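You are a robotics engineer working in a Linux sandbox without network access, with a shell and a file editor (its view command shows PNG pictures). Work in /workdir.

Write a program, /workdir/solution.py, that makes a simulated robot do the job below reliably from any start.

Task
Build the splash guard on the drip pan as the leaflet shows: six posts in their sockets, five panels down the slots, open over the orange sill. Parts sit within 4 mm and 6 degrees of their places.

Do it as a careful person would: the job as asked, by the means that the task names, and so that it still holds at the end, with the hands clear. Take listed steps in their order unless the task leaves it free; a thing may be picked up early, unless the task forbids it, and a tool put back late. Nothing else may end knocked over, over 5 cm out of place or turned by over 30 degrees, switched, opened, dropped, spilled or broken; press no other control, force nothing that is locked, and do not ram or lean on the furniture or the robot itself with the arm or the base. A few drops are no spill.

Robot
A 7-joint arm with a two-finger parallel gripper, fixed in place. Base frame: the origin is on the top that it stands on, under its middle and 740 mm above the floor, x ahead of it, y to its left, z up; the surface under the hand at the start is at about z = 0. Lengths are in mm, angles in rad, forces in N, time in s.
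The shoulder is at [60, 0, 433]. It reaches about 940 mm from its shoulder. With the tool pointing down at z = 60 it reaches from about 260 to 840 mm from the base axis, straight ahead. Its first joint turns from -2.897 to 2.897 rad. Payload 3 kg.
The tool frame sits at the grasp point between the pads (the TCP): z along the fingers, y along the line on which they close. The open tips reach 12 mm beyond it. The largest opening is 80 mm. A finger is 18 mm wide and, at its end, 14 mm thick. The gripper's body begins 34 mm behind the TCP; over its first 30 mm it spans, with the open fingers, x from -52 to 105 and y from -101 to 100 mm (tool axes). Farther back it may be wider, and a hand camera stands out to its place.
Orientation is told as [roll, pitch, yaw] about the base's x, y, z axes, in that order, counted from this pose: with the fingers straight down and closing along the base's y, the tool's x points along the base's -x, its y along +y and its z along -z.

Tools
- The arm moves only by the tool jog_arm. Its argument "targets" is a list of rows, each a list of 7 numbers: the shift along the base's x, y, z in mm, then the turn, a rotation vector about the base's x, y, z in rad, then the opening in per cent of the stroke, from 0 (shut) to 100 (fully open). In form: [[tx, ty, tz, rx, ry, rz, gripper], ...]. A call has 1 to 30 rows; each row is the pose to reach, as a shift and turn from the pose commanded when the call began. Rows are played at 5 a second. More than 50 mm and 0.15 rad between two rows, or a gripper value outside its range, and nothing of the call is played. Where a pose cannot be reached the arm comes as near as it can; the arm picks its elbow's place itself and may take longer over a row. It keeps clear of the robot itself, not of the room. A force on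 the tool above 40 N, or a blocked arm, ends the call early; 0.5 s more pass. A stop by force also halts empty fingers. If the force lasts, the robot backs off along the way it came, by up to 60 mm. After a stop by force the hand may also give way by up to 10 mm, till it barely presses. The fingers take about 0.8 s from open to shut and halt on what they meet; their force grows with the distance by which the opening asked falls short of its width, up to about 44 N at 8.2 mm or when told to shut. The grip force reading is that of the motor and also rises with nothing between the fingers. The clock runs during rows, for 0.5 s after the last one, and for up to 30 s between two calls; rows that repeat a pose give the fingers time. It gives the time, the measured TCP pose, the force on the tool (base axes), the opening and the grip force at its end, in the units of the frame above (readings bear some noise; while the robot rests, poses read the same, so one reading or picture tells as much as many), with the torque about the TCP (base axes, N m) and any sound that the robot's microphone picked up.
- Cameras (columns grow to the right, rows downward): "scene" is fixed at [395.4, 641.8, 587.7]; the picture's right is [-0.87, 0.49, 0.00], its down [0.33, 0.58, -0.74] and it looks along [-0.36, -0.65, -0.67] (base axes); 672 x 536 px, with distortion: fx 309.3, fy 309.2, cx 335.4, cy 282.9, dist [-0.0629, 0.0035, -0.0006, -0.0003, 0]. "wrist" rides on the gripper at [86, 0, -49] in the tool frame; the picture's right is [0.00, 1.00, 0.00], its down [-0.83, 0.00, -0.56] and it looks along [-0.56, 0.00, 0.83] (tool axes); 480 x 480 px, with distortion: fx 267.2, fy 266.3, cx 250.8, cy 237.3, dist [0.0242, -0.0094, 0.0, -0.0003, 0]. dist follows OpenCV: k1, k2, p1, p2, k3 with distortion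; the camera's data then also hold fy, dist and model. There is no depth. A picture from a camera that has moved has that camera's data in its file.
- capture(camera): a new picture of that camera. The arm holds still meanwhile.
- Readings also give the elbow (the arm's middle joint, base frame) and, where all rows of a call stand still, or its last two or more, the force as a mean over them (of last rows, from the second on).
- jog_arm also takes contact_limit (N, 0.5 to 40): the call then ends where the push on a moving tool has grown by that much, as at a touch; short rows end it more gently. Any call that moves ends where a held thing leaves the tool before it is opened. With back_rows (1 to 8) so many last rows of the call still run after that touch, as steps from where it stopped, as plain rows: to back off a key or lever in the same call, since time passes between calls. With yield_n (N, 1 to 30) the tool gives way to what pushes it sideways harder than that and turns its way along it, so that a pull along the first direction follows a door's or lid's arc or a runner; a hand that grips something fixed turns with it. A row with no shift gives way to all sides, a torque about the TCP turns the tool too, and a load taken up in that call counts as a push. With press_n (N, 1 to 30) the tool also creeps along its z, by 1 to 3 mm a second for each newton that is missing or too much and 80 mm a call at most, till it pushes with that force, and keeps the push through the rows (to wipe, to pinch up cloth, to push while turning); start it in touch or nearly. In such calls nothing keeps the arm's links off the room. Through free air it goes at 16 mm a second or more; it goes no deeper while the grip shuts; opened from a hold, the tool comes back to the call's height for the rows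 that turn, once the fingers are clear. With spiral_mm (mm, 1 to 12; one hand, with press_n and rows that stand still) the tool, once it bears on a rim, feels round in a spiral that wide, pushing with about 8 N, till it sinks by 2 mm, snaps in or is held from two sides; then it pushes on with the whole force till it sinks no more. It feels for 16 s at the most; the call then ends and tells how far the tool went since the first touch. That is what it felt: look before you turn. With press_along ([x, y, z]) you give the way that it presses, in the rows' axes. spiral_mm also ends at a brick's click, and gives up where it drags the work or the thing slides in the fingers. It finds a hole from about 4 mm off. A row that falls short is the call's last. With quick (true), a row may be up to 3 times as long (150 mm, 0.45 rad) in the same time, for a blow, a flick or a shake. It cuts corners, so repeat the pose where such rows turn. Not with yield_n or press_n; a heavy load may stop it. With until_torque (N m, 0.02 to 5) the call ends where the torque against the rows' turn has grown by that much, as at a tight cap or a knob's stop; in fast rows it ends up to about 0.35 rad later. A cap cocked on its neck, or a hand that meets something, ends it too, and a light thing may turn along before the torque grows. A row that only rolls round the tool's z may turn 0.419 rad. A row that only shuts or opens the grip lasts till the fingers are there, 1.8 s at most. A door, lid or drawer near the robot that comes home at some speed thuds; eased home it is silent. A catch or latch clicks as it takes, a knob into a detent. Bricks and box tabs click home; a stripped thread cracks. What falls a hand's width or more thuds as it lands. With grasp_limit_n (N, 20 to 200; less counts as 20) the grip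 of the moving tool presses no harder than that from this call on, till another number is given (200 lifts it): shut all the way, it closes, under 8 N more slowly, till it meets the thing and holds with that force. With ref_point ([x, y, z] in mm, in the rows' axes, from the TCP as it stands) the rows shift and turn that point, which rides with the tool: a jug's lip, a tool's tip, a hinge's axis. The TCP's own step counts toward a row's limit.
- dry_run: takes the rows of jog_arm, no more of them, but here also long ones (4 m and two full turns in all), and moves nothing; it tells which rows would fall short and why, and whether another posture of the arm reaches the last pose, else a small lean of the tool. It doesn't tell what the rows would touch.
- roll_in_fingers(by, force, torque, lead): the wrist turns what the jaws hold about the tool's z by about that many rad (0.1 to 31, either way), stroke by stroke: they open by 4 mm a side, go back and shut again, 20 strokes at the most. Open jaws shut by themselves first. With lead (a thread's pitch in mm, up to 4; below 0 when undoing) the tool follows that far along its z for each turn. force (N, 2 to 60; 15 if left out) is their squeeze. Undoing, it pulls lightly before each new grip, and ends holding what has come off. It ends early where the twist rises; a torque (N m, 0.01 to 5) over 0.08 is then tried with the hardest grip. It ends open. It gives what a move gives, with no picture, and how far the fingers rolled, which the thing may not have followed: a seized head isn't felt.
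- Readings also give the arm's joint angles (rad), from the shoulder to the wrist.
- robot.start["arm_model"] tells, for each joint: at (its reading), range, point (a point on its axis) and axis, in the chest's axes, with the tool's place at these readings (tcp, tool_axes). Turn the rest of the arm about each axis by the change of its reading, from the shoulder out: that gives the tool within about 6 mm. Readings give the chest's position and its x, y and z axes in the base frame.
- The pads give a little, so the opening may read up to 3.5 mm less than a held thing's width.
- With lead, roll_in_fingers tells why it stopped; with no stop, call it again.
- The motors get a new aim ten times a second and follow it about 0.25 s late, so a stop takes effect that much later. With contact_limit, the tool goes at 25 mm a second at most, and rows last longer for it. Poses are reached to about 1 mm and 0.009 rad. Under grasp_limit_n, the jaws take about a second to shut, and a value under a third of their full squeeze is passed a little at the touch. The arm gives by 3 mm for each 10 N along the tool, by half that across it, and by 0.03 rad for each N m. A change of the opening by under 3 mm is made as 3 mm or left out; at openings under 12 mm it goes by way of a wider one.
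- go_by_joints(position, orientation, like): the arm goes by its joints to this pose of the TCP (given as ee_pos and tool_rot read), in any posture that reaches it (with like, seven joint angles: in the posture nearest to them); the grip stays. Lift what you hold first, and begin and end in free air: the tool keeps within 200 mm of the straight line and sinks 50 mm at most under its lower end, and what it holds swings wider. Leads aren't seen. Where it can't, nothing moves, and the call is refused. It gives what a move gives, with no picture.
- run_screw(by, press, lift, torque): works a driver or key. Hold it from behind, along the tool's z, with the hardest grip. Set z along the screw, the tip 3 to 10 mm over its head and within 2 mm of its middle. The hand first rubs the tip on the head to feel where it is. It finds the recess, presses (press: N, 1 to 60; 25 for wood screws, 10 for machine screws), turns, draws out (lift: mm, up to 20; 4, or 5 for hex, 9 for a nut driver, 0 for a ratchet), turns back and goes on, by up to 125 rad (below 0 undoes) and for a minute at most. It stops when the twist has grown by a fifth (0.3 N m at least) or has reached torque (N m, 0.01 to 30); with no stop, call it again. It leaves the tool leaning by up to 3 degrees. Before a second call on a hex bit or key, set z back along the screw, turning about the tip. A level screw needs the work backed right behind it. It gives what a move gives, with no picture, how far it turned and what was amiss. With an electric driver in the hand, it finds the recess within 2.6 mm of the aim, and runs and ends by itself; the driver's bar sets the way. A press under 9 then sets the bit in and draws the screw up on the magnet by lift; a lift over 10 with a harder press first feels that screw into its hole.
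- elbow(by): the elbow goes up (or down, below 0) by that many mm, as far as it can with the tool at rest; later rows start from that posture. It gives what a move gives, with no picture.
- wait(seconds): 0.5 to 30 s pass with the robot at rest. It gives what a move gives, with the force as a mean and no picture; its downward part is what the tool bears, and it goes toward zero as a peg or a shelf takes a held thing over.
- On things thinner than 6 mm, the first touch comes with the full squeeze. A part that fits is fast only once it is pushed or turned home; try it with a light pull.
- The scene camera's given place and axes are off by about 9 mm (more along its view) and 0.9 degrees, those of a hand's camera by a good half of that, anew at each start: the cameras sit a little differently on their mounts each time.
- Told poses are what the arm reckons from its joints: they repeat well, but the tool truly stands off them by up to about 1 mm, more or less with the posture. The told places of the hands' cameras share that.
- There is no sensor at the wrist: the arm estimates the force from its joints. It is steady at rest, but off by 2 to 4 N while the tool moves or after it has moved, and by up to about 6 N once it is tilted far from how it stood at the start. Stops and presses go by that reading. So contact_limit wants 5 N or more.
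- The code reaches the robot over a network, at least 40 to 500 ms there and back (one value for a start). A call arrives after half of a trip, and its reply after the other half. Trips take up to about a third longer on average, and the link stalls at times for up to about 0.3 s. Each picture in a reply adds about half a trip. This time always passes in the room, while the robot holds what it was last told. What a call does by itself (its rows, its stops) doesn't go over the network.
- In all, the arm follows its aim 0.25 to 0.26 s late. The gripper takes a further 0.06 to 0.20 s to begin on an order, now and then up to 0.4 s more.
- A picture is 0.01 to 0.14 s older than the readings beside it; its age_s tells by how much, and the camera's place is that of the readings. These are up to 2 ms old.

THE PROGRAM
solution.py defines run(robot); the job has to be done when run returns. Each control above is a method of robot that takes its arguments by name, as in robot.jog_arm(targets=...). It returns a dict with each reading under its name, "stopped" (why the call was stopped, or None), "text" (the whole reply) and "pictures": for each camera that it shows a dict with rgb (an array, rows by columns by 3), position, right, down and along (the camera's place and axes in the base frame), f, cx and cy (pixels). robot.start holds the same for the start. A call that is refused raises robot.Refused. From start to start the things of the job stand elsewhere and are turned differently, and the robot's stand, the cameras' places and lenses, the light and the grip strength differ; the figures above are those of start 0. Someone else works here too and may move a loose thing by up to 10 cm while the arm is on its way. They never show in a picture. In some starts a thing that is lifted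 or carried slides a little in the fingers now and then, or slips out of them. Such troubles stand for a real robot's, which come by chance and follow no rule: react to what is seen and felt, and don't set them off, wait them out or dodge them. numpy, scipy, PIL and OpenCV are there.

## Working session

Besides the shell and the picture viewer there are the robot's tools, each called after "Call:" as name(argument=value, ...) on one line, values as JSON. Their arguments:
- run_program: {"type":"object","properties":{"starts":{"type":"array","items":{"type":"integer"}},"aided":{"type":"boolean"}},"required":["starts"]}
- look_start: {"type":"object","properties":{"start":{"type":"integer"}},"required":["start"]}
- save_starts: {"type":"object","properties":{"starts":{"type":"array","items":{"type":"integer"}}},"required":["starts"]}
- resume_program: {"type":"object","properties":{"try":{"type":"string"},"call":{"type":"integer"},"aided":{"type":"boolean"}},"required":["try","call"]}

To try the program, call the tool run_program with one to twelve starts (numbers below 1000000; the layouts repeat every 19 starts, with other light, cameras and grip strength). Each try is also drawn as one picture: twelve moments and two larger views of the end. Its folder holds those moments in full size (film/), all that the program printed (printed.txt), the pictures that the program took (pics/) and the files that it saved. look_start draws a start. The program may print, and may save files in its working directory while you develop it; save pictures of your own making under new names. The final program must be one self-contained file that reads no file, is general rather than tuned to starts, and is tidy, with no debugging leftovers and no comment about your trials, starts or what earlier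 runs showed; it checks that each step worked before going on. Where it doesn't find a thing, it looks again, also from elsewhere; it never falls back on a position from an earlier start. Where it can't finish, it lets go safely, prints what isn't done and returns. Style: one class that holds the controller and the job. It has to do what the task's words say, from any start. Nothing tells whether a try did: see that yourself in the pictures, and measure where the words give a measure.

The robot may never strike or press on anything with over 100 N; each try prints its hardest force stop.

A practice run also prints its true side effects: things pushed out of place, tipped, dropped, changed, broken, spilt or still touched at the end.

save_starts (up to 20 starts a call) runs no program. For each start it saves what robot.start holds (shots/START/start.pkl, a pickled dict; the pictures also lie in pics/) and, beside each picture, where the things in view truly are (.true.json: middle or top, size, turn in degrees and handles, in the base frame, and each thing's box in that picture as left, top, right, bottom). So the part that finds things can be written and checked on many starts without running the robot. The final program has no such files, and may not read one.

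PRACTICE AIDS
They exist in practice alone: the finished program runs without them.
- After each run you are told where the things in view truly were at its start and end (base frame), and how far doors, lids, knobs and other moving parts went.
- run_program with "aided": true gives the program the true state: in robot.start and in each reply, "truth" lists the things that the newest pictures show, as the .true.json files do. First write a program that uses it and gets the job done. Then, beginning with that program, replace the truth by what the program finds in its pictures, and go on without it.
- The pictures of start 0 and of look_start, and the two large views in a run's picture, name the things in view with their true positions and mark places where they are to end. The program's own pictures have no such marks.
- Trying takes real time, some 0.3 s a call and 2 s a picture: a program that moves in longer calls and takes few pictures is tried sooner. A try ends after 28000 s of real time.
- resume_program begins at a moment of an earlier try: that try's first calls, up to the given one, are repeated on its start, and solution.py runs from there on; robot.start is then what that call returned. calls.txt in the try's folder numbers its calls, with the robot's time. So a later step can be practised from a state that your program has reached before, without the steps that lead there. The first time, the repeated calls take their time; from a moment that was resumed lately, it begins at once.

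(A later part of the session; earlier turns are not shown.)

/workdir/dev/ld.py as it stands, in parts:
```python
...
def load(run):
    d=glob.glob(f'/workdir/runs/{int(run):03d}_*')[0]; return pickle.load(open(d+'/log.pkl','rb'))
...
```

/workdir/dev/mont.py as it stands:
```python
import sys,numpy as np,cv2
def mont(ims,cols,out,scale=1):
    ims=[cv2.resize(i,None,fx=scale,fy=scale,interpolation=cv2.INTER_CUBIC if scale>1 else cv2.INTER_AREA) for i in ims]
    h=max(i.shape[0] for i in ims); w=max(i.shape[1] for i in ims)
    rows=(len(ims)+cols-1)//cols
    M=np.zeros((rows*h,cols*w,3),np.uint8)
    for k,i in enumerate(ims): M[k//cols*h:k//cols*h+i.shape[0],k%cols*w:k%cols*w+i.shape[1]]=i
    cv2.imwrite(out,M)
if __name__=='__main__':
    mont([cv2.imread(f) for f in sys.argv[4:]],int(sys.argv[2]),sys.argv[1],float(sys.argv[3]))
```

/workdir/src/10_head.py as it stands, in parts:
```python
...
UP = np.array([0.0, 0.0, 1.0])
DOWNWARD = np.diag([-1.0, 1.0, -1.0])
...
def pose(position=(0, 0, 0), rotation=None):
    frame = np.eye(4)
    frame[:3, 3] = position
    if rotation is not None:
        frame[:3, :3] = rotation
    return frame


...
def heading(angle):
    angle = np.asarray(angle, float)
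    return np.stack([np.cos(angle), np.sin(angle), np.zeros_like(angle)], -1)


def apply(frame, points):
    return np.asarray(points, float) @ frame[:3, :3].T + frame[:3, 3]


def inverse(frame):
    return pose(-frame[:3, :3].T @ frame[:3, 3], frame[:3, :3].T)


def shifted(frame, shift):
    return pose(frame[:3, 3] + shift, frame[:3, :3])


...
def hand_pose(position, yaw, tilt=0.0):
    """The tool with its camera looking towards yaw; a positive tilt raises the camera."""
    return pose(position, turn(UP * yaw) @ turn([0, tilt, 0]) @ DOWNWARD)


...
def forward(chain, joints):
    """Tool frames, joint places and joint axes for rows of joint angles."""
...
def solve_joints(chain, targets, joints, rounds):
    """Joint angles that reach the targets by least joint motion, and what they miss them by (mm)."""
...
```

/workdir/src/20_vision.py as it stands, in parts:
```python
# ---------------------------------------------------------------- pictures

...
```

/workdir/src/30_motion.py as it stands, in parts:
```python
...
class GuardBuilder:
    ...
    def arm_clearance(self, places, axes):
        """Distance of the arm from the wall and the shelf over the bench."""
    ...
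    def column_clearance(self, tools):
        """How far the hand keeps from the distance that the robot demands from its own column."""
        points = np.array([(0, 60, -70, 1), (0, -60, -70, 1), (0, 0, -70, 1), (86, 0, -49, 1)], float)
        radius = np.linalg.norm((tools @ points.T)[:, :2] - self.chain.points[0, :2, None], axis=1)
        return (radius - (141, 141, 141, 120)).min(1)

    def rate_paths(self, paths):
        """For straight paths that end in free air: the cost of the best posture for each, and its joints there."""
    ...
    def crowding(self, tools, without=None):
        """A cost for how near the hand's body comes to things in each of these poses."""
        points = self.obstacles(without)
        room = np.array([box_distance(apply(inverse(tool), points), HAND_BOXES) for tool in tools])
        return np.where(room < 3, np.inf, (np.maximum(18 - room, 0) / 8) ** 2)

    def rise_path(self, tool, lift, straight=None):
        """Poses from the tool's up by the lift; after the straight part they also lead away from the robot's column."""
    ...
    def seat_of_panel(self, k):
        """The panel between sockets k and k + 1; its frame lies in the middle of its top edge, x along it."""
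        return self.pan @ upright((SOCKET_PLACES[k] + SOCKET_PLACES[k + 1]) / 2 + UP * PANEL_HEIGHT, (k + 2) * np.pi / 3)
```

```bash
cd /workdir && grep -v '^\s*$' runs/008_start7/printed.txt | tail -32 | head -22 | cut -c1-260; python3 - <<'E'
import pickle
L=pickle.load(open('runs/008_start7/log.pkl','rb'))
for n in (-3,-2,-1):
    print(L[n][0], L[n][2]['text'][:900]); print()
E
```

```text
INSERT 5 [-0.2 -0.1 -0.7] [ 0.3 -1.4  0.4] stopped in row 7: the force on the tool changed by as much as was asked; the commanded pose now lies on the row's line, as far along as the tool got
  #43 jog t=51.3 p=[329.9, -299.6, 104.6] F=[0.1, -1.6, 0.1] w=39.9 q=[0.42, 0.86, -0.98, 2.5, 1.48, 0.69, -2.82]  
  #44 jog t=52.6 p=[330.2, -299.2, 184.8] F=[-1.8, -1.5, 0.8] w=39.9 q=[0.66, 0.71, -1.29, 2.6, 1.21, 0.74, -2.66]  
  #45 capture {'camera': 'wrist'}
seat [-0.42  0.63 -0.  ] 0.7 0.8266666666666667
  #46 go_ t=55.1 p=[537.4, -304.9, 169.2] F=[-1.3, -0.5, 0.0] w=39.9 q=[0.14, 0.67, -0.71, 2.05, 0.61, 0.76, -2.73] dq=0.06  
  #47 go_ t=57.2 p=[738.3, -263.7, 226.9] F=[-0.8, 0.2, -0.4] w=39.9 q=[-0.38, 0.79, 0.02, 1.42, -0.02, 0.93, -2.88] dq=0.02  
  #48 dry_run every row is in reach
grasp [60.  0.] [-0.384  0.791  0.019  1.419 -0.023  0.934 -2.88 ]
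  #49 jog t=58.5 p=[739.2, -264.0, 169.3] F=[-0.4, -0.6, 1.4] w=43.9 q=[-0.39, 0.89, 0.02, 1.4, -0.03, 0.85, -2.88]  
  #50 capture {'camera': 'wrist'}
refit [-1.68 -0.57  0.  ] 1.5 0.8133743 0.8533333333333334
  #51 jog t=60.0 p=[737.3, -264.7, 99.3] F=[0.4, -0.7, 0.4] w=43.9 q=[-0.4, 1.03, 0.03, 1.35, -0.03, 0.77, -2.86]  
  #52 jog t=61.5 p=[736.9, -264.5, 98.9] F=[0.3, -0.4, 0.0] w=23.9 q=[-0.4, 1.03, 0.03, 1.35, -0.03, 0.77, -2.86]  
HELD post [-0.4974, -0.8675, -0.004, -0.8511, -0.8675, 0.4974, -0.003, 0.0227, 0.0046, 0.002, -1.0, -11.697, 0.0, 0.0, 0.0, 1.0]
  #53 jog t=63.1 p=[736.9, -264.5, 206.2] F=[-0.2, 0.1, -0.4] w=0.0 q=[-0.41, 0.82, 0.05, 1.42, -0.04, 0.9, -2.85] stopped in row 4: the held thing left the tool; the commanded pose is now the measured one ['stopped in row 4: the held thing left the tool; the 
Traceback (most recent call last):
  File "solution.py", line 951, in run
    try: _run(spy)
         ~~~~^^^^^
  File "solution.py", line 926, in run
    GuardBuilder(robot).build()
jog_arm time: 60.0
ee_pos: [737.3, -264.7, 99.3]
tool_rot: [-0.003, -0.004, 2.497]
wrist_force: [0.4, -0.7, 0.4]
ft_torque: [0.02, -0.21, 0.03]
gripper_width: 43.9
grip_force: 0.0
joint angles: [-0.396, 1.028, 0.03, 1.346, -0.031, 0.77, -2.855]
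elbow: [349.9, -119.0, 525.1]
joints allow a turn about the tool's z of: [5.411, -1.047]
chest position: [-0.1, -0.1, 433.2]
chest axes: [[1.0, 0.0, 0.0], [0.0, 1.0, 0.0], [0.0, 0.0, 1.0]]

jog_arm time: 61.5
ee_pos: [736.9, -264.5, 98.9]
tool_rot: [-0.003, -0.004, 2.497]
wrist_force: [0.3, -0.4, 0.0]
mean force: [0.24, -0.39, -0.05]
ft_torque: [0.14, -0.24, -0.05]
gripper_width: 23.9
grip_force: 23.7
joint angles: [-0.396, 1.028, 0.03, 1.347, -0.031, 0.768, -2.855]
elbow: [350.0, -119.0, 526.1]
joints allow a turn about the tool's z of: [5.411, -1.047]
chest position: [-0.1, -0.1, 433.2]
chest axes: [[1.0, 0.0, 0.0], [0.0, 1.0, 0.0], [0.0, 0.0, 1.0]]

jog_arm time: 63.1
ee_pos: [736.9, -264.5, 206.2]
tool_rot: [-0.005, -0.002, 2.497]
wrist_force: [-0.2, 0.1, -0.4]
ft_torque: [-0.02, -0.14, -0.18]
gripper_width: 0.0
grip_force: 18.4
joint angles: [-0.412, 0.82, 0.049, 1.424, -0.04, 0.899, -2.85]
elbow: [325.0, -111.2, 587.9]
joints allow a turn about the tool's z of: [5.411, -1.047]
chest position: [-0.1, -0.1, 433.2]
chest axes: [[1.0, 0.0, 0.0], [0.0, 1.0, 0.0], [0.0, 0.0, 1.0]]
stopped in row 4: the held thing left the tool; the commanded pose is now the measured one
```

View /workdir/runs/008_start7/film.png

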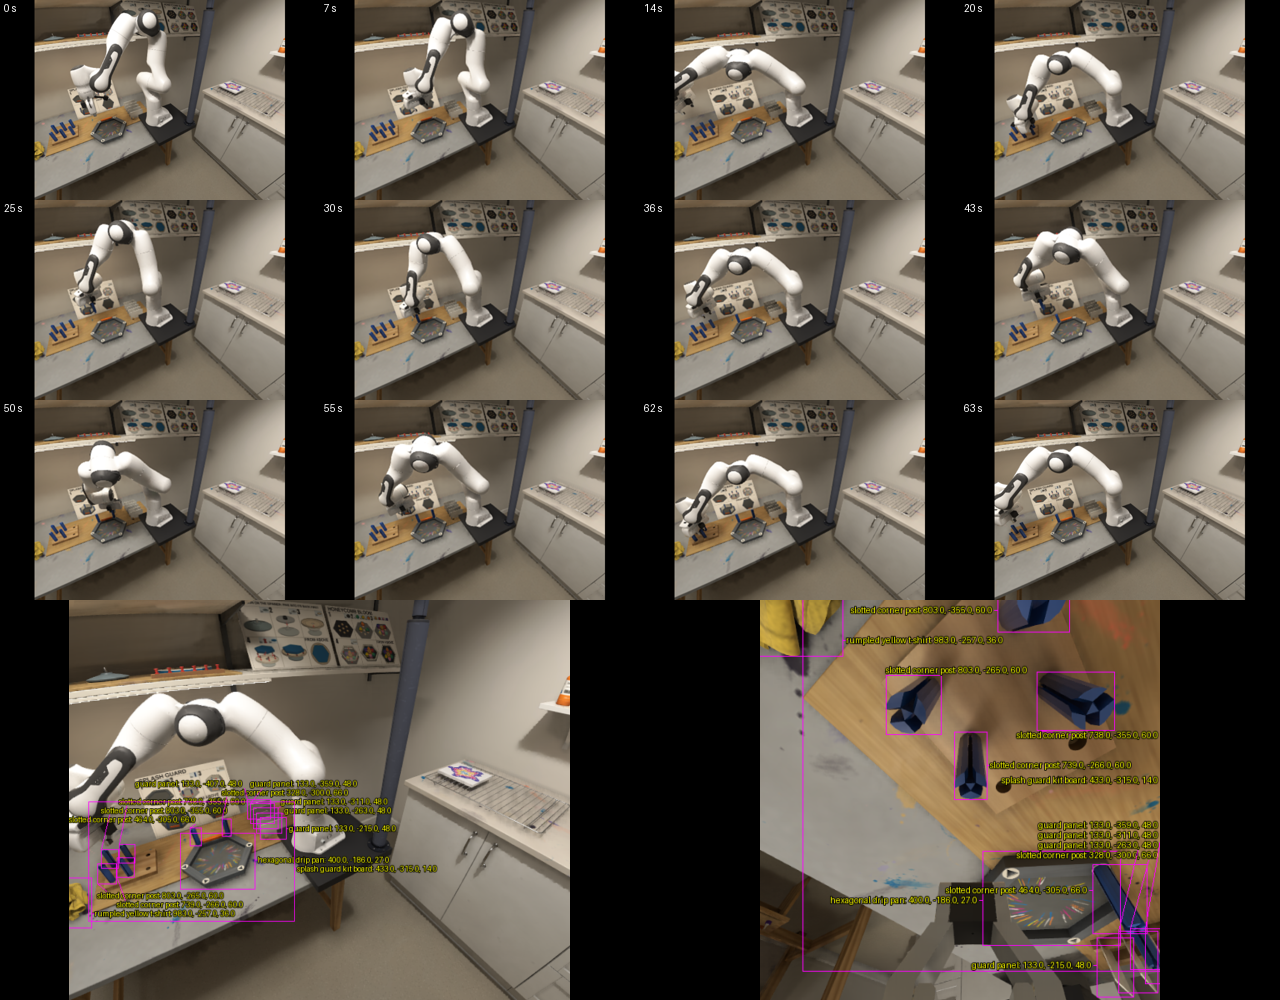

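```bash
cd /workdir && grep -v '^\s*$' runs/008_start14/printed.txt | tail -34 | head -20 | cut -c1-300; python3 - <<'E'
import pickle
for r in ('008_start7','008_start14','007_start11'):
    L=pickle.load(open(f'runs/{r}/log.pkl','rb'))
    print(r,[(n,x[2]['grip_force']) for n,x in enumerate(L) if 'grip_force' in x[2] and x[2]['gripper_width']<25])
E
cat truth.txt | head -30 | cut -c1-250
```

```text
pan [3] [1.] [383.34  72.17  33.99] -114.49
  #74 jog t=110.2 p=[438.8, 194.9, 129.5] F=[0.5, -1.7, 1.1] w=23.8 q=[-1.71, -0.56, 2.37, 2.51, 1.08, 0.43, -0.39]  
  #75 jog t=112.8 p=[439.5, 195.7, 105.0] F=[-0.5, 0.3, 1.6] w=23.8 q=[-1.77, -0.63, 2.45, 2.46, 1.19, 0.42, -0.46] stopped in row 7: the force on the tool changed by as much as was asked; the commanded pose now lies on the row's line, as far along as the tool got 
INSERT 3 [0.2 0.4 0. ] [-0.5  0.3  1.6] stopped in row 7: the force on the tool changed by as much as was asked; the commanded pose now lies on the row's line, as far along as the tool got
  #76 jog t=114.4 p=[439.5, 195.7, 105.0] F=[-0.2, 0.1, 0.3] w=39.8 q=[-1.77, -0.63, 2.45, 2.46, 1.19, 0.42, -0.46]  
  #77 jog t=116.0 p=[439.4, 194.8, 185.1] F=[-0.3, -1.8, 0.6] w=39.8 q=[-1.48, -0.43, 2.09, 2.58, 0.85, 0.5, -0.22]  
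  #78 capture {'camera': 'wrist'}
seat [0.4  0.58 0.  ] 0.0 0.92
  #79 go_ t=120.2 p=[683.2, 311.1, 226.8] F=[0.5, 0.8, 0.6] w=39.8 q=[-2.1, -0.86, 2.46, 1.54, 0.36, 0.96, -1.53] dq=0.04  
  #80 dry_run every row is in reach
grasp [ 0. 12.] [-2.096 -0.859  2.456  1.538  0.365  0.963 -1.531]
  #81 jog t=122.0 p=[682.9, 311.6, 168.7] F=[0.2, 1.2, 0.7] w=44.1 q=[-2.14, -0.95, 2.52, 1.52, 0.39, 0.88, -1.52]  
  #82 capture {'camera': 'wrist'}
refit [ 0.53 -0.23  0.  ] 0.5 0.8074239 1.0
  #83 jog t=124.4 p=[684.1, 311.7, 99.4] F=[2.2, -0.6, -0.5] w=44.1 q=[-2.15, -1.1, 2.53, 1.45, 0.48, 0.82, -1.53]  
  #84 jog t=126.2 p=[683.7, 311.4, 99.1] F=[2.1, -0.6, -0.3] w=23.8 q=[-2.15, -1.1, 2.53, 1.45, 0.48, 0.82, -1.54]  
HELD post [-0.9782, 0.0021, 0.2075, 2.6006, 0.0015, 1.0, -0.0029, 0.6238, -0.2075, -0.0026, -0.9782, -11.3089, 0.0, 0.0, 0.0, 1.0]
  #85 jog t=128.1 p=[684.0, 310.8, 227.4] F=[1.1, -2.1, -2.1] w=23.8 q=[-2.06, -0.89, 2.4, 1.53, 0.42, 0.98, -1.55]  
  #86 capture {'camera': 'wrist'}
Traceback (most recent call last):
008_start7 [(16, 23.5), (17, 23.8), (19, 23.5), (21, 24.2), (23, 24.0), (24, 24.5), (33, 24.1), (34, 23.9), (36, 23.8), (37, 24.4), (39, 24.2), (41, 24.4), (42, 24.2), (52, 23.7), (53, 18.4)]
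008_start14 [(16, 24.6), (17, 24.5), (19, 24.3), (21, 24.5), (23, 24.6), (24, 24.0), (33, 23.7), (34, 24.0), (36, 23.7), (38, 24.3), (40, 24.5), (41, 24.0), (50, 23.9), (51, 24.5), (53, 23.8), (55, 24.1), (57, 24.5), (58, 24.1), (67, 24.0), (68, 24.4), (70, 23.8), (72, 24.3), (74, 23.6), (75, 23.8), (84, 24.3), (85, 24.3)]
007_start11 [(18, 27.1), (20, 26.8), (21, 27.4), (23, 27.1), (24, 27.4), (25, 26.5), (27, 26.9), (28, 27.2), (29, 27.1), (30, 27.6), (31, 27.1), (33, 27.3), (48, 26.5), (50, 27.0), (51, 27.0), (53, 27.1), (54, 26.9), (55, 26.8), (57, 27.1), (58, 26.9), (59, 27.1), (60, 26.9), (61, 27.0), (63, 27.1), (78, 26.8), (80, 26.8), (81, 27.4), (83, 26.8), (84, 26.8), (85, 27.2), (87, 27.0), (88, 27.1), (89, 27.1), (90, 26.9), (91, 26.7), (93, 27.4), (109, 27.2), (111, 26.6), (112, 27.4), (114, 26.9), (115, 27.3), (117, 26.3), (118, 26.8), (119, 26.7), (120, 27.4), (121, 26.6), (123, 26.7), (138, 27.3), (140, 26.9), (141, 27.2), (143, 27.6), (144, 26.7), (146, 26.9), (147, 27.4), (148, 27.4), (149, 26.9), (150, 27.1), (152, 27.7)]
== 0 [336.5, -328.3, 324.4] [0.001, 0.0, -0.002] [-0.859, -0.19, -0.012, 2.59, -0.002, 0.744, -0.869] [395.4 641.8 587.7] [0.1, 0.2, 433.0]
   nal drip pan [407.0, -234.0, 27.0] [302.0, 264.0, 38.0] -12.0 0
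    corner post [803.0, -265.0, 60.0] [24.0, 24.0, 102.0] 180.0 0
    corner post [738.0, -265.0, 60.0] [24.0, 24.0, 102.0] -155.0 0
    corner post [673.0, -265.0, 60.0] [24.0, 24.0, 102.0] -130.0 0
    corner post [803.0, -355.0, 60.0] [24.0, 24.0, 102.0] -105.0 0
    corner post [738.0, -355.0, 60.0] [24.0, 24.0, 102.0] -80.0 0
    corner post [673.0, -355.0, 60.0] [24.0, 24.0, 102.0] -55.0 0
   guard panel [133.0, -215.0, 48.0] [125.0, 3.0, 80.0] 180.0 0
   guard panel [133.0, -263.0, 48.0] [125.0, 3.0, 80.0] 180.0 0
   guard panel [133.0, -311.0, 48.0] [125.0, 3.0, 80.0] 180.0 0
   guard panel [133.0, -359.0, 48.0] [125.0, 3.0, 80.0] 180.0 0
   guard panel [133.0, -407.0, 48.0] [125.0, 3.0, 80.0] 180.0 0
   rd kit board [433.0, -315.0, 14.0] [880.0, 320.0, 28.0] 180.0 0
   uard leaflet [433.0, -583.0, 133.0] [420.0, 193.0, 265.0] 180.0 0
== 1 [479.4, -76.7, 268.2] [0.0, 0.0, 0.002] [0.714, -0.105, -0.915, 2.635, -0.154, 0.576, -0.07] [400.1 487.7 593.1] [0.2, 0.1, 433.0]
   nal drip pan [335.0, -214.0, 27.0] [302.0, 264.0, 38.0] -20.0 0
    corner post [703.0, -265.0, 60.0] [24.0, 24.0, 102.0] 180.0 0
    corner post [638.0, -265.0, 60.0] [24.0, 24.0, 102.0] -155.0 0
    corner post [573.0, -265.0, 60.0] [24.0, 24.0, 102.0] -130.0 0
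    corner post [703.0, -355.0, 60.0] [24.0, 24.0, 102.0] -105.0 0
    corner post [638.0, -355.0, 60.0] [24.0, 24.0, 102.0] -80.0 0
    corner post [573.0, -355.0, 60.0] [24.0, 24.0, 102.0] -55.0 0
   guard panel [33.0, -215.0, 48.0] [125.0, 3.0, 80.0] 180.0 0
   guard panel [33.0, -263.0, 48.0] [125.0, 3.0, 80.0] 180.0 0
   guard panel [33.0, -311.0, 48.0] [125.0, 3.0, 80.0] 180.0 0
   guard panel [33.0, -359.0, 48.0] [125.0, 3.0, 80.0] 180.0 0
   guard panel [33.0, -407.0, 48.0] [125.0, 3.0, 80.0] 180.0 0
   rd kit board [333.0, -315.0, 14.0] [880.0, 320.0, 28.0] 180.0 0
== 2 [313.9, -292.7, 285.1] [0.0, 0.002, 0.0] [-0.841, -0.22, -0.016, 2.751, -0.009, 0.611, -0.85] [398.2 490.7 587.7] [0.0, 0.1, 433.1]
```

```bash
cd /workdir && cat > dev/ld.py <<'E'
import pickle,sys,glob
sys.path.insert(0,'/workdir/dev')
from mont import mont
exec(''.join(open(f).read() for f in sorted(glob.glob('/workdir/src/[12]*.py'))))
np.set_printoptions(suppress=True,precision=2,linewidth=200)
def tool_of(r): return pose(r["ee_pos"], Rotation.from_euler("xyz", r["tool_rot"]).as_matrix() @ DOWNWARD)
def rundir(run,start=None): return glob.glob(f'/workdir/runs/{int(run):03d}_start{"*" if start is None else start}')[0]
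def load(run,start=None): return pickle.load(open(rundir(run,start)+'/log.pkl','rb'))
def mount_of(run,start=None):
    l=[l for l in open(rundir(run,start)+'/printed.txt') if l.startswith('mount')][0]
    return np.array(eval(l[l.index('['):l.index(']')+1]))
def shots(L):
    out={}; last=L[0][2]
    for n,(name,kw,r) in enumerate(L):
        if 'ee_pos' in r: last=r
        if name=='capture': out[n]=(r['pictures'][kw['camera']],tool_of(last),last['gripper_width'],r.get('truth'))
    return out
def bgr(pic,g=1.3): return np.clip(pic['rgb'][:,:,::-1].astype(float)*g,0,255).astype(np.uint8).copy()
E
python3 - <<'E'
exec(open('dev/ld.py').read())
ims=[]
for run,s,pick in ((8,14,(0,1,5)),(8,7,(0,1,3))):
    S=shots(load(run,s)); held=[n for n in S if 20<S[n][2]<26]; print(held)
    ims+=[bgr(S[held[i]][0],1.6) for i in pick]
mont(ims,3,'/tmp/m.png',1)
E
```

```text
[18, 22, 35, 39, 52, 56, 69, 73, 86]
[18, 22, 35, 40]
```

View /tmp/m.png

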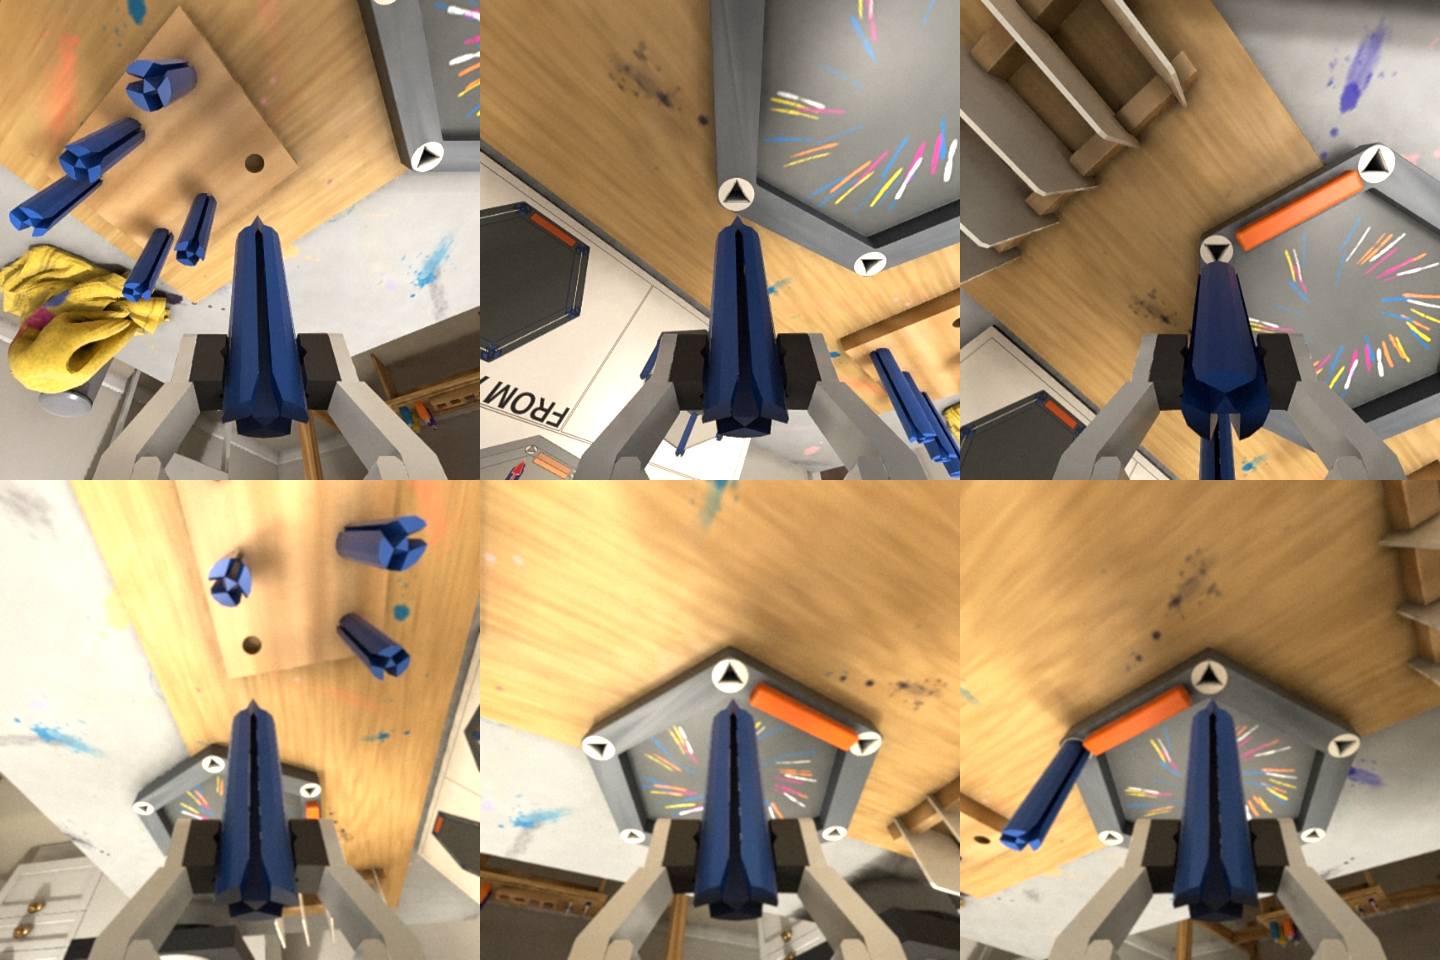

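```bash
cd /workdir && grep -E '^==|board|pan ' truth.txt | cut -c1-70 | sed 's/\[[0-9., ]*\] \(-\?[0-9.]*\) 0$/\1/' | awk '/^==/{printf "\n%s ",$2;next}{printf "%s ",$0}' | sed 's/  */ /g'
```

```text
0 nal drip pan [407.0, -234.0, 27.0] -12.0 rd kit board [433.0, -315.0, 14.0] 180.0 
1 nal drip pan [335.0, -214.0, 27.0] -20.0 rd kit board [333.0, -315.0, 14.0] 180.0 
2 nal drip pan [361.0, -56.0, 27.0] -59.0 rd kit board [387.0, -58.0, 14.0] -135.0 
3 nal drip pan [450.0, -283.0, 27.0] -111.0 rd kit board [433.0, -315.0, 14.0] 180.0 
4 nal drip pan [405.0, -215.0, 27.0] -7.0 
5 nal drip pan [335.0, -185.0, 27.0] 97.0 rd kit board [333.0, -315.0, 14.0] 180.0 
6 nal drip pan [444.0, 59.0, 27.0] 46.0 rd kit board [494.0, 48.0, 14.0] -135.0 
7 nal drip pan [401.0, -185.0, 27.0] -2.0 rd kit board [433.0, -315.0, 14.0] 180.0 
8 nal drip pan [476.0, 152.0, 27.0] -64.0 rd kit board [529.0, 83.0, 14.0] -135.0 
9 nal drip pan [484.0, 162.0, 27.0] -154.0 
10 nal drip pan [355.0, -239.0, 27.0] -95.0 rd kit board [383.0, -315.0, 14.0] 180.0 
11 nal drip pan [529.0, 83.0, 27.0] -135.0 rd kit board [529.0, 83.0, 14.0] -135.0 
12 nal drip pan [494.0, 64.0, 27.0] 33.0 rd kit board [529.0, 83.0, 14.0] -135.0 
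13 nal drip pan [497.0, 153.0, 27.0] 52.0 rd kit board [529.0, 83.0, 14.0] -135.0 
14 nal drip pan [384.0, 73.0, 27.0] -54.0 rd kit board [458.0, 13.0, 14.0] -135.0 
15 nal drip pan [487.0, 165.0, 27.0] 123.0 rd kit board [529.0, 83.0, 14.0] -135.0 
16 nal drip pan [433.0, -197.0, 27.0] 87.0 rd kit board [433.0, -315.0, 14.0] 180.0 
17 nal drip pan [479.0, 174.0, 27.0] -67.0 rd kit board [529.0, 83.0, 14.0] -135.0 
18 nal drip pan [451.0, -285.0, 27.0] 110.0 rd kit board [418.0, -313.0, 14.0] -180.0 
```

```bash
cd /workdir && awk '/^== 4 /,/^== 5 /' truth.txt | cut -c1-60 | head -4; awk '/^== 9 /,/^== 10 /' truth.txt | cut -c1-60 | head -4
sed -i "s/p,y=T\['rd kit board'\]\[0\]/p,y=T.get('rd kit board',[(np.array([433,-315,0.]),np.pi) if s==4 else (np.array([529,83,0.]),np.radians(-135))])[0]/" dev/off.py; sed -i 's/Pool(8)/Pool(2)/' /tmp/h1.py; time python3 /tmp/h1.py
```

```text
== 4 [469.1, -7.2, 346.3] [0.002, 0.002, 0.0] [-0.019, -0.29
   nal drip pan [405.0, -215.0, 27.0] [302.0, 264.0, 38.0] -
    corner post [803.0, -265.0, 60.0] [24.0, 24.0, 102.0] 18
    corner post [738.0, -265.0, 60.0] [24.0, 24.0, 102.0] -1
== 9 [247.5, 420.7, 347.8] [0.002, 0.0, 0.0] [1.105, -0.145,
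   nal drip pan [484.0, 162.0, 27.0] [302.0, 264.0, 38.0] -1
    corner post [755.0, 380.0, 60.0] [24.0, 24.0, 102.0] -13
    corner post [709.0, 334.0, 60.0] [24.0, 24.0, 102.0] -11
== 0
== 1
  k4 r=224 0:[inf inf] | 12:[6. 6.] | -12:[ 7. inf] | 22:[4. 4.] | -22:[7. 8.] | 32:[2. 2.]
== 2
  k5 r=176 0:[inf inf] | 12:[inf inf] | -12:[inf inf] | 22:[inf inf] | -22:[inf inf] | 32:[6. 5.]
  k4 r=239 0:[inf inf] | 12:[6. 6.] | -12:[ 7. inf] | 22:[3. 4.] | -22:[5. 7.] | 32:[1. 3.]
== 3
== 4
== 5
  k2 r=201 0:[inf inf] | 12:[inf inf] | -12:[inf inf] | 22:[7. 6.] | -22:[10. 10.] | 32:[4. 3.]
== 6
== 7
== 8
== 9
== 10
  k5 r=245 0:[7. 7.] | 12:[5. 4.] | -12:[inf  6.] | 22:[4. 3.] | -22:[4. 5.] | 32:[2. 1.]
== 11
== 12
== 13
== 14
  k5 r=199 0:[inf inf] | 12:[inf inf] | -12:[inf inf] | 22:[inf  6.] | -22:[inf inf] | 32:[5. 4.]
== 15
== 16
== 17
== 18

real	0m20.354s
user	0m37.402s
sys	0m0.835s
```

```bash
cd /workdir && cat > /tmp/h2.py <<'E'
exec(open('/workdir/dev/off.py').read())
from multiprocessing import Pool
G=[(0,0),(20,0),(-20,0),(34,0),(-34,0),(0,15),(20,15),(34,15),(20,30),(34,30),(34,42),(52,20),(52,32),(52,44)]
def f(s):
    b,posts,panels=builder(s); out=f'== {s}\n'
    b.panels_in_rack=panels; b.posts_set=set(range(6))
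    opts = [(y, dx, t) for y in (0,np.pi) for dx,t in G]
    # fingers lie on the side away from the camera when dx>0
    grasps = [hand_pose(-dx*heading(y)-9*UP, y, np.radians(t)) for y,dx,t in opts]
    fmt=lambda c:' '.join('  -' if not np.isfinite(x) else f'{x:3.0f}' for x in c)
    for k in sorted(range(5), key=lambda k: -apply(inverse(b.board), b.seat_of_panel(k)[:3,3])[1]):
        seats=[shifted(b.seat_of_panel(k)@g,UP*26*(o[1]>40)) for g,o in zip(grasps,opts)]
        c=b.rate_paths([b.rise_path(x,122-26*(o[1]>40),90-26*(o[1]>40)) for x,o in zip(seats,opts)])[0]+b.crowding(seats)
        c=c.reshape(2,-1).min(0)
        r=np.linalg.norm(b.seat_of_panel(k)[:2,3]-(60,0))
        if c[0]>4: out+=f'  side{k} r={r:.0f} '+fmt(c)+'\n'
        panel = max(b.panels_in_rack, key=lambda f: np.linalg.norm(f[:2,3]-(60,0)))
        picks=[b.rise_path(panel@g,130,30) for g in grasps]
        c=(b.rate_paths(picks)[0]+b.crowding([p[0] for p in picks],panel)).reshape(2,-1).min(0)
        if c[0]>5: out+=f'  pick  r={np.linalg.norm(panel[:2,3]-(60,0)):.0f} '+fmt(c)+'\n'
        b.panels_in_rack=[p for p in b.panels_in_rack if p is not panel]
        b.panels_set.add(k)
    return out
print(G)
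with Pool(2) as p: print(''.join(p.map(f,range(19))))
E
time python3 /tmp/h2.py; grep -n "def hand_pose" -A3 src/10_head.py; python3 -c "
exec(open('dev/off.py').read()); print(hand_pose((0,0,0),0,0.5)); b,_,_=builder(0); print(b.chain.low,b.chain.high,b.chain.points)"
```

```text
[(0, 0), (20, 0), (-20, 0), (34, 0), (-34, 0), (0, 15), (20, 15), (34, 15), (20, 30), (34, 30), (34, 42), (52, 20), (52, 32), (52, 44)]
== 0
  side3 r=303   5   5   5   4   4   6   4   5   4   3   4   4   3   2
  pick  r=273   6   6   6   6   6   5   6   6   6   6   -   8   6   -
  pick  r=227   7   7   7   8   6   6   7   7   4   4   2   8   5   3
== 1
  side4 r=284   6   -   4   8   3   4   4   5   3   2   3   4   2   1
  side3 r=235   -   -   -   -   -   -   -   -  10   -   7   -   -   6
  pick  r=264   6   6   6   6   6   5   5   5  10  11   -   6   9   -
  pick  r=217   7   7   7   7   7   6   7   7   8   8   4   7   7   4
== 2
  pick  r=335   -   -   -   -   -   -  11  10   6   6   -   8   7   -
  pick  r=290   -   -   -   -   -  10  11   -   7   7   -  10   7   -
  side3 r=305   5   6   4   5   3   3   3   4   3   1   3   4   1   1
  pick  r=246   -   -   -   9   9  10   -   -   8   8   -   -   9   -
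  side4 r=199   -   -   -   -   -   -   -   -   -   -   -   -   -   -
  pick  r=204   -   -   -   -   -   -   -   -   6   7   4  10   7   4
== 3
  pick  r=273   6   6   6   6   6   5   6   6   6   6   -   8   6   -
  pick  r=227   7   7   7   6   6   6   7   7   4   4   2   8   5   3
== 4
  side3 r=290   6   6   6   5   6   7   5   6   5   4   4   5   4   2
  pick  r=273   6   6   6   6   6   5   6   6   6   6   -   8   6   -
  pick  r=227   7   7   7   8   6   6   7   7   4   5   3   8   5   3
== 5
  side2 r=255   -   -   8   -   6   7   8   -   5   4   4   -   4   2
  side1 r=224   -   -   -   -   -   -   -   -   -   -   7   -   -   6
  pick  r=264   6   6   6   6   6   5   5   6  10  11   -   6   9   -
  pick  r=217   7   7   7   7   7   6   7   7   8   8   5   7   7   5
== 6
  side3 r=273   8   8   7   8   7   9   8   8   6   5   5   6   5   3
  pick  r=272   6   7   6   7   6   6   7   7   9   9   -   8   9   -
  pick  r=225   7   8   7   8   7   7   7   7   9  10   -   8   9   -
  pick  r=178   -   -   -   -   -   -   -   -   -   -   -   -   -   -
== 7
  side3 r=271   8   8   8   7   8   9   8   8   7   5   6   7   5   4
  pick  r=273   6   6   6   6   6   5   6   6   6   6   -   8   6   -
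  pick  r=227   7   7   7   8   6   6   7   7   4   5   3   8   5   3
== 8
  pick  r=284   6   6   6   6   6   5   6   6   7   8   -   8   7   -
  pick  r=239   7   6   6   7   7   6   6   7   8   9   -   9  10   -
  pick  r=195   -   9   9   8   8   8   9   -   7  10   4  10   8   6
== 9
  pick  r=284   6   6   6   6   6   6   6   6   7   8   -   8   8   -
  pick  r=239   6   6   7   6   7   6   7   7   9   9   -   9  10   -
  pick  r=195   -   8   9   8   8   8   9   -   8  10   5  10   8   7
== 10
  pick  r=264   6   6   6   7   6   6   6   7   8   9   -   7   9   -
  side4 r=279   7   6   6   5   5   6   5   6   4   3   3   6   3   1
  pick  r=216   7   7   8   7   7   7   7   7   7   7   4   7   7   5
== 11
  pick  r=284   6   6   6   6   6   5   6   6   7   8   -   8   7   -
  pick  r=239   7   6   6   7   7   6   6   7   8   9   -   9  10   -
  pick  r=195   -   9   9   8   8   8   9   -   7  10   4  10   8   6
== 12
  pick  r=284   6   6   6   6   6   5   5   6   7   7   -   8   7   -
  pick  r=239   6   7   6   7   6   6   6   7   8   9   -   9  10   -
  pick  r=195   -   8   8   8   8   7   9   -   7  10   4  10   8   6
== 13
  pick  r=284   6   6   6   6   6   5   6   6   7   8   -   8   8   -
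  pick  r=239   6   6   7   6   7   6   7   7   9   9   -   9  10   -
  pick  r=195   -   8   9   8   8   8   9   -   8  10   4  10   8   7
== 14
  pick  r=268   6   6   6   6   6   7   6   6  12  13   -   7   -   -
  pick  r=220   7   7   7   7   7   8   7   7  16   -   -   8   -   -
  side4 r=248   -   -   -   8   8   8   -   -   6   5   4   8   5   2
  pick  r=172   -   -   -   -   -   -   -   -   -   -   -   -   -   -
== 15
  pick  r=284   6   6   6   6   6   5   6   6   7   8   -   8   7   -
  pick  r=239   7   7   6   7   7   6   6   7   8   9   -   9  10   -
  pick  r=195   -   9   9   8   8   8   9   -   7  10   4  10   8   6
== 16
  pick  r=273   6   6   6   6   6   5   6   6   6   6   -   8   6   -
  pick  r=227   7   7   7   6   6   6   7   7   4   4   2   8   5   3
== 17
  pick  r=284   6   6   6   6   6   5   6   6   7   8   -   8   8   -
  pick  r=239   6   6   7   6   7   6   6   7   8   9   -   9  10   -
  pick  r=195   -   8   9   8   8   8   9   -   7  10   4  10   8   6
== 18
  pick  r=267   6   6   6   6   6   6   6   6   7   8   -   8   8   -
  pick  r=221   7   7   7   7   7   7   7   7   5   6   3   8   6   3

97:def hand_pose(position, yaw, tilt=0.0):
98-    """The tool with its camera looking towards yaw; a positive tilt raises the camera."""
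99-    return pose(position, turn(UP * yaw) @ turn([0, tilt, 0]) @ DOWNWARD)
100-
[[-0.88  0.   -0.48  0.  ]
 [ 0.    1.    0.    0.  ]
 [ 0.48  0.   -0.88  0.  ]
 [ 0.    0.    0.    1.  ]]
[-2.86 -1.73 -2.86  0.1  -2.86 -0.58 -3.65] [2.86 1.73 2.86 3.04 2.86 3.12 2.08] [[  60.1    0.2  433. ]
 [  60.1    0.2  433. ]
 [  21.1   45.4  743.3]
 [  73.3  -16.6  758.9]
 [ 280.  -261.2  531.6]
 [ 280.  -261.2  531.6]
 [ 336.7 -328.2  424.4]]
real	0m25.973s
user	0m48.026s
sys	0m0.878s
```

```bash
cd /workdir && sed -i 's/hand_pose(-dx\*heading/hand_pose(dx*heading/; s/if c\[0\]>4:/if c[0]>9:/; s/if c\[0\]>5:/if c[0]>9:/' /tmp/h2.py && python3 /tmp/h2.py | awk '/^==/{h=$0;next}{if(h)print h;h="";print}'
cat > /tmp/h3.py <<'E'
exec(open('/workdir/dev/off.py').read())
rng=np.random.default_rng(0)
for s,k in ((2,4),(1,3),(5,1)):
  b,posts,panels=builder(s)
  for y,dx,t in [(y,dx,t) for dx,t in ((0,0),(34,0),(34,15),(34,30)) for y in (0,np.pi)]:
    g=hand_pose(dx*heading(y)-9*UP,y,np.radians(t))
    line=''
    for h in (0,45,90):
        T=shifted(b.seat_of_panel(k)@g,UP*h)
        q=rng.uniform(b.chain.low,b.chain.high,(600,7))
        q,m=solve_joints(b.chain,np.tile(T,(600,1,1)),q,60)
        tools,places,axes=forward(b.chain,q)
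        margin=np.minimum(q-b.chain.low,b.chain.high-q).min(1); ok=(m<1)&(b.arm_clearance(places,axes)>15)
        i=np.where(ok,margin,-1).argmax()
        line+=f' h{h} col={b.column_clearance(T[None])[0]:.0f} '+(f'm={margin[i]:.2f} {q[i].round(1) if h==90 else ""}' if ok.any() else 'none')
    print(s,round(y),dx,t,line)
E
python3 /tmp/h3.py
```

```text
[(0, 0), (20, 0), (-20, 0), (34, 0), (-34, 0), (0, 15), (20, 15), (34, 15), (20, 30), (34, 30), (34, 42), (52, 20), (52, 32), (52, 44)]
== 1
  side3 r=235   -   -   -   -   -   -   -   -   -   -   -   5   3   1
== 2
  pick  r=335   -   -   -   -   -   -   -   8   9   6   4   7   4   3
  pick  r=290   -   -   -   -   -  10  10   8   6   4   4   4   3   2
  pick  r=246   -   -   -   9   9  10   8   7   5   3   3   3   1   2
  side4 r=199   -   -   -   -   -   -   -   -   -   -   -   8   4   2
  pick  r=204   -   -   -   -   -   -   9   8   3   3   1   4   2   2
== 5
  side2 r=255   -   8   -   6   -   7   5   4   -   -   -   1   1   1
  side1 r=224   -   -   -   -   -   -   -   -   -   -   -   5   2   1
== 6
  pick  r=178   -   -   -   -   -   -   -   8   9   7   4   7   6   -
== 8
  pick  r=195   -   9   9   8   8   8   7   6   4   3   1   5   2   4
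== 9
  pick  r=195   -   9   8   8   8   8   7   6   5   4   2   5   3   2
== 11
  pick  r=195   -   9   9   8   8   8   7   6   4   3   1   5   2   1
== 12
  pick  r=195   -   8   8   8   8   7   6   6   4   3   4   5   5   -
== 13
  pick  r=195   -   9   8   8   8   8   7   6   5   4   2   5   2   1
== 14
  side4 r=248   -   -   -   8   8   8   7   5   -   -   -   2   1   1
  pick  r=172   -   -   -   -   -   -   -   -   -   -   7   -   8   4
== 15
  pick  r=195   -   9   9   8   8   8   7   6   4   3   1   5   2   1
== 17
  pick  r=195   -   9   8   8   8   8   7   6   4   4   1   5   2   1
== 18

2 0 0 0  h0 col=8 m=0.25  h45 col=8 m=0.21  h90 col=8 m=0.18 [-1.8 -0.2  1.6  2.9 -2.6 -0.3 -1.8]
2 3 0 0  h0 col=8 m=0.22  h45 col=8 m=0.19  h90 col=8 m=0.19 [ 1.3  0.2 -1.5  2.9 -2.6 -0.3  1.4]
2 0 34 0  h0 col=-11 m=0.19  h45 col=-11 m=0.16  h90 col=-11 m=0.15 [ 1.5 -0.1 -1.5  2.9  2.7 -0.3 -0.6]
2 3 34 0  h0 col=32 m=0.30  h45 col=32 m=0.27  h90 col=32 m=0.23 [ 1.2  0.2 -1.2  2.8 -2.6 -0.3  1.6]
2 0 34 15  h0 col=-19 m=0.10  h45 col=-19 m=0.08  h90 col=-19 m=0.13 [ 1.2 -0.2 -1.9  2.9 -2.7 -0.2 -2.1]
2 3 34 15  h0 col=46 m=0.29  h45 col=46 m=0.10  h90 col=46 m=0.07 [ 1.3  0.4 -1.1  2.6 -2.8 -0.5  2. ]
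2 0 34 30  h0 col=-24 m=0.02  h45 col=-24 none h90 col=-24 m=0.08 [ 1.  -0.8 -1.5  3.   2.3 -0.4 -0.8]
2 3 34 30  h0 col=60 m=0.22  h45 col=60 m=0.17  h90 col=60 m=0.14 [ 1.6 -1.6 -1.6  2.9 -1.5  2.1  0.3]
1 0 0 0  h0 col=38 m=0.32  h45 col=38 m=0.31  h90 col=38 m=0.21 [ 0.4  0.2 -1.1  2.7 -2.6 -0.4 -1.9]
1 3 0 0  h0 col=38 m=0.32  h45 col=38 m=0.30  h90 col=38 m=0.20 [ 0.4  0.2 -1.2  2.7 -2.5 -0.4  1.2]
1 0 34 0  h0 col=27 m=0.33  h45 col=27 m=0.29  h90 col=27 m=0.22 [ 0.3  0.2 -1.2  2.8 -2.6 -0.4 -2. ]
1 3 34 0  h0 col=55 m=0.37  h45 col=55 m=0.32  h90 col=55 m=0.19 [ 0.4  0.2 -1.   2.7 -2.6 -0.4  1.4]
1 0 34 15  h0 col=24 m=0.26  h45 col=24 m=0.29  h90 col=24 m=0.23 [ 0.9 -0.4 -1.7  2.8  2.6 -0.3 -1. ]
1 3 34 15  h0 col=65 m=0.24  h45 col=65 m=0.17  h90 col=65 m=0.07 [-2.4 -0.5  2.1  2.6 -2.8 -0.5  1.8]
1 0 34 30  h0 col=23 m=0.14  h45 col=23 m=0.04  h90 col=23 none
1 3 34 30  h0 col=76 m=0.26  h45 col=76 m=0.21  h90 col=76 m=0.18 [ 1.1 -1.5 -1.6  2.9 -1.5  2.   0.1]
5 0 0 0  h0 col=33 m=0.31  h45 col=33 m=0.27  h90 col=33 m=0.23 [-2.5 -0.2  2.   2.8 -2.6 -0.3 -1.7]
5 3 0 0  h0 col=33 m=0.32  h45 col=33 m=0.26  h90 col=33 m=0.22 [ 0.7  0.2 -1.3  2.8 -2.6 -0.4  1.3]
5 0 34 0  h0 col=14 m=0.25  h45 col=14 m=0.25  h90 col=14 m=0.22 [ 1.4 -0.2 -1.8  2.8  2.6 -0.3 -0.5]
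5 3 34 0  h0 col=56 m=0.34  h45 col=56 m=0.33  h90 col=56 m=0.18 [ 0.7  0.2 -1.2  2.7 -2.5 -0.4  1.4]
5 0 34 15  h0 col=6 m=0.25  h45 col=6 m=0.21  h90 col=6 m=0.19 [-2.   0.2  1.   2.8 -2.7 -0.3 -2.2]
5 3 34 15  h0 col=69 m=0.24  h45 col=69 m=0.14  h90 col=69 m=0.07 [ 0.9 -1.5 -1.6  3.  -1.6  1.8  0.1]
5 0 34 30  h0 col=1 m=0.12  h45 col=1 m=0.02  h90 col=1 m=0.13 [ 1.1 -0.3 -2.6  2.9 -2.2 -0.4 -3. ]
5 3 34 30  h0 col=82 m=0.28  h45 col=82 m=0.23  h90 col=82 m=0.21 [ 1.2 -1.5 -1.6  2.8 -1.4  2.   0.3]
```

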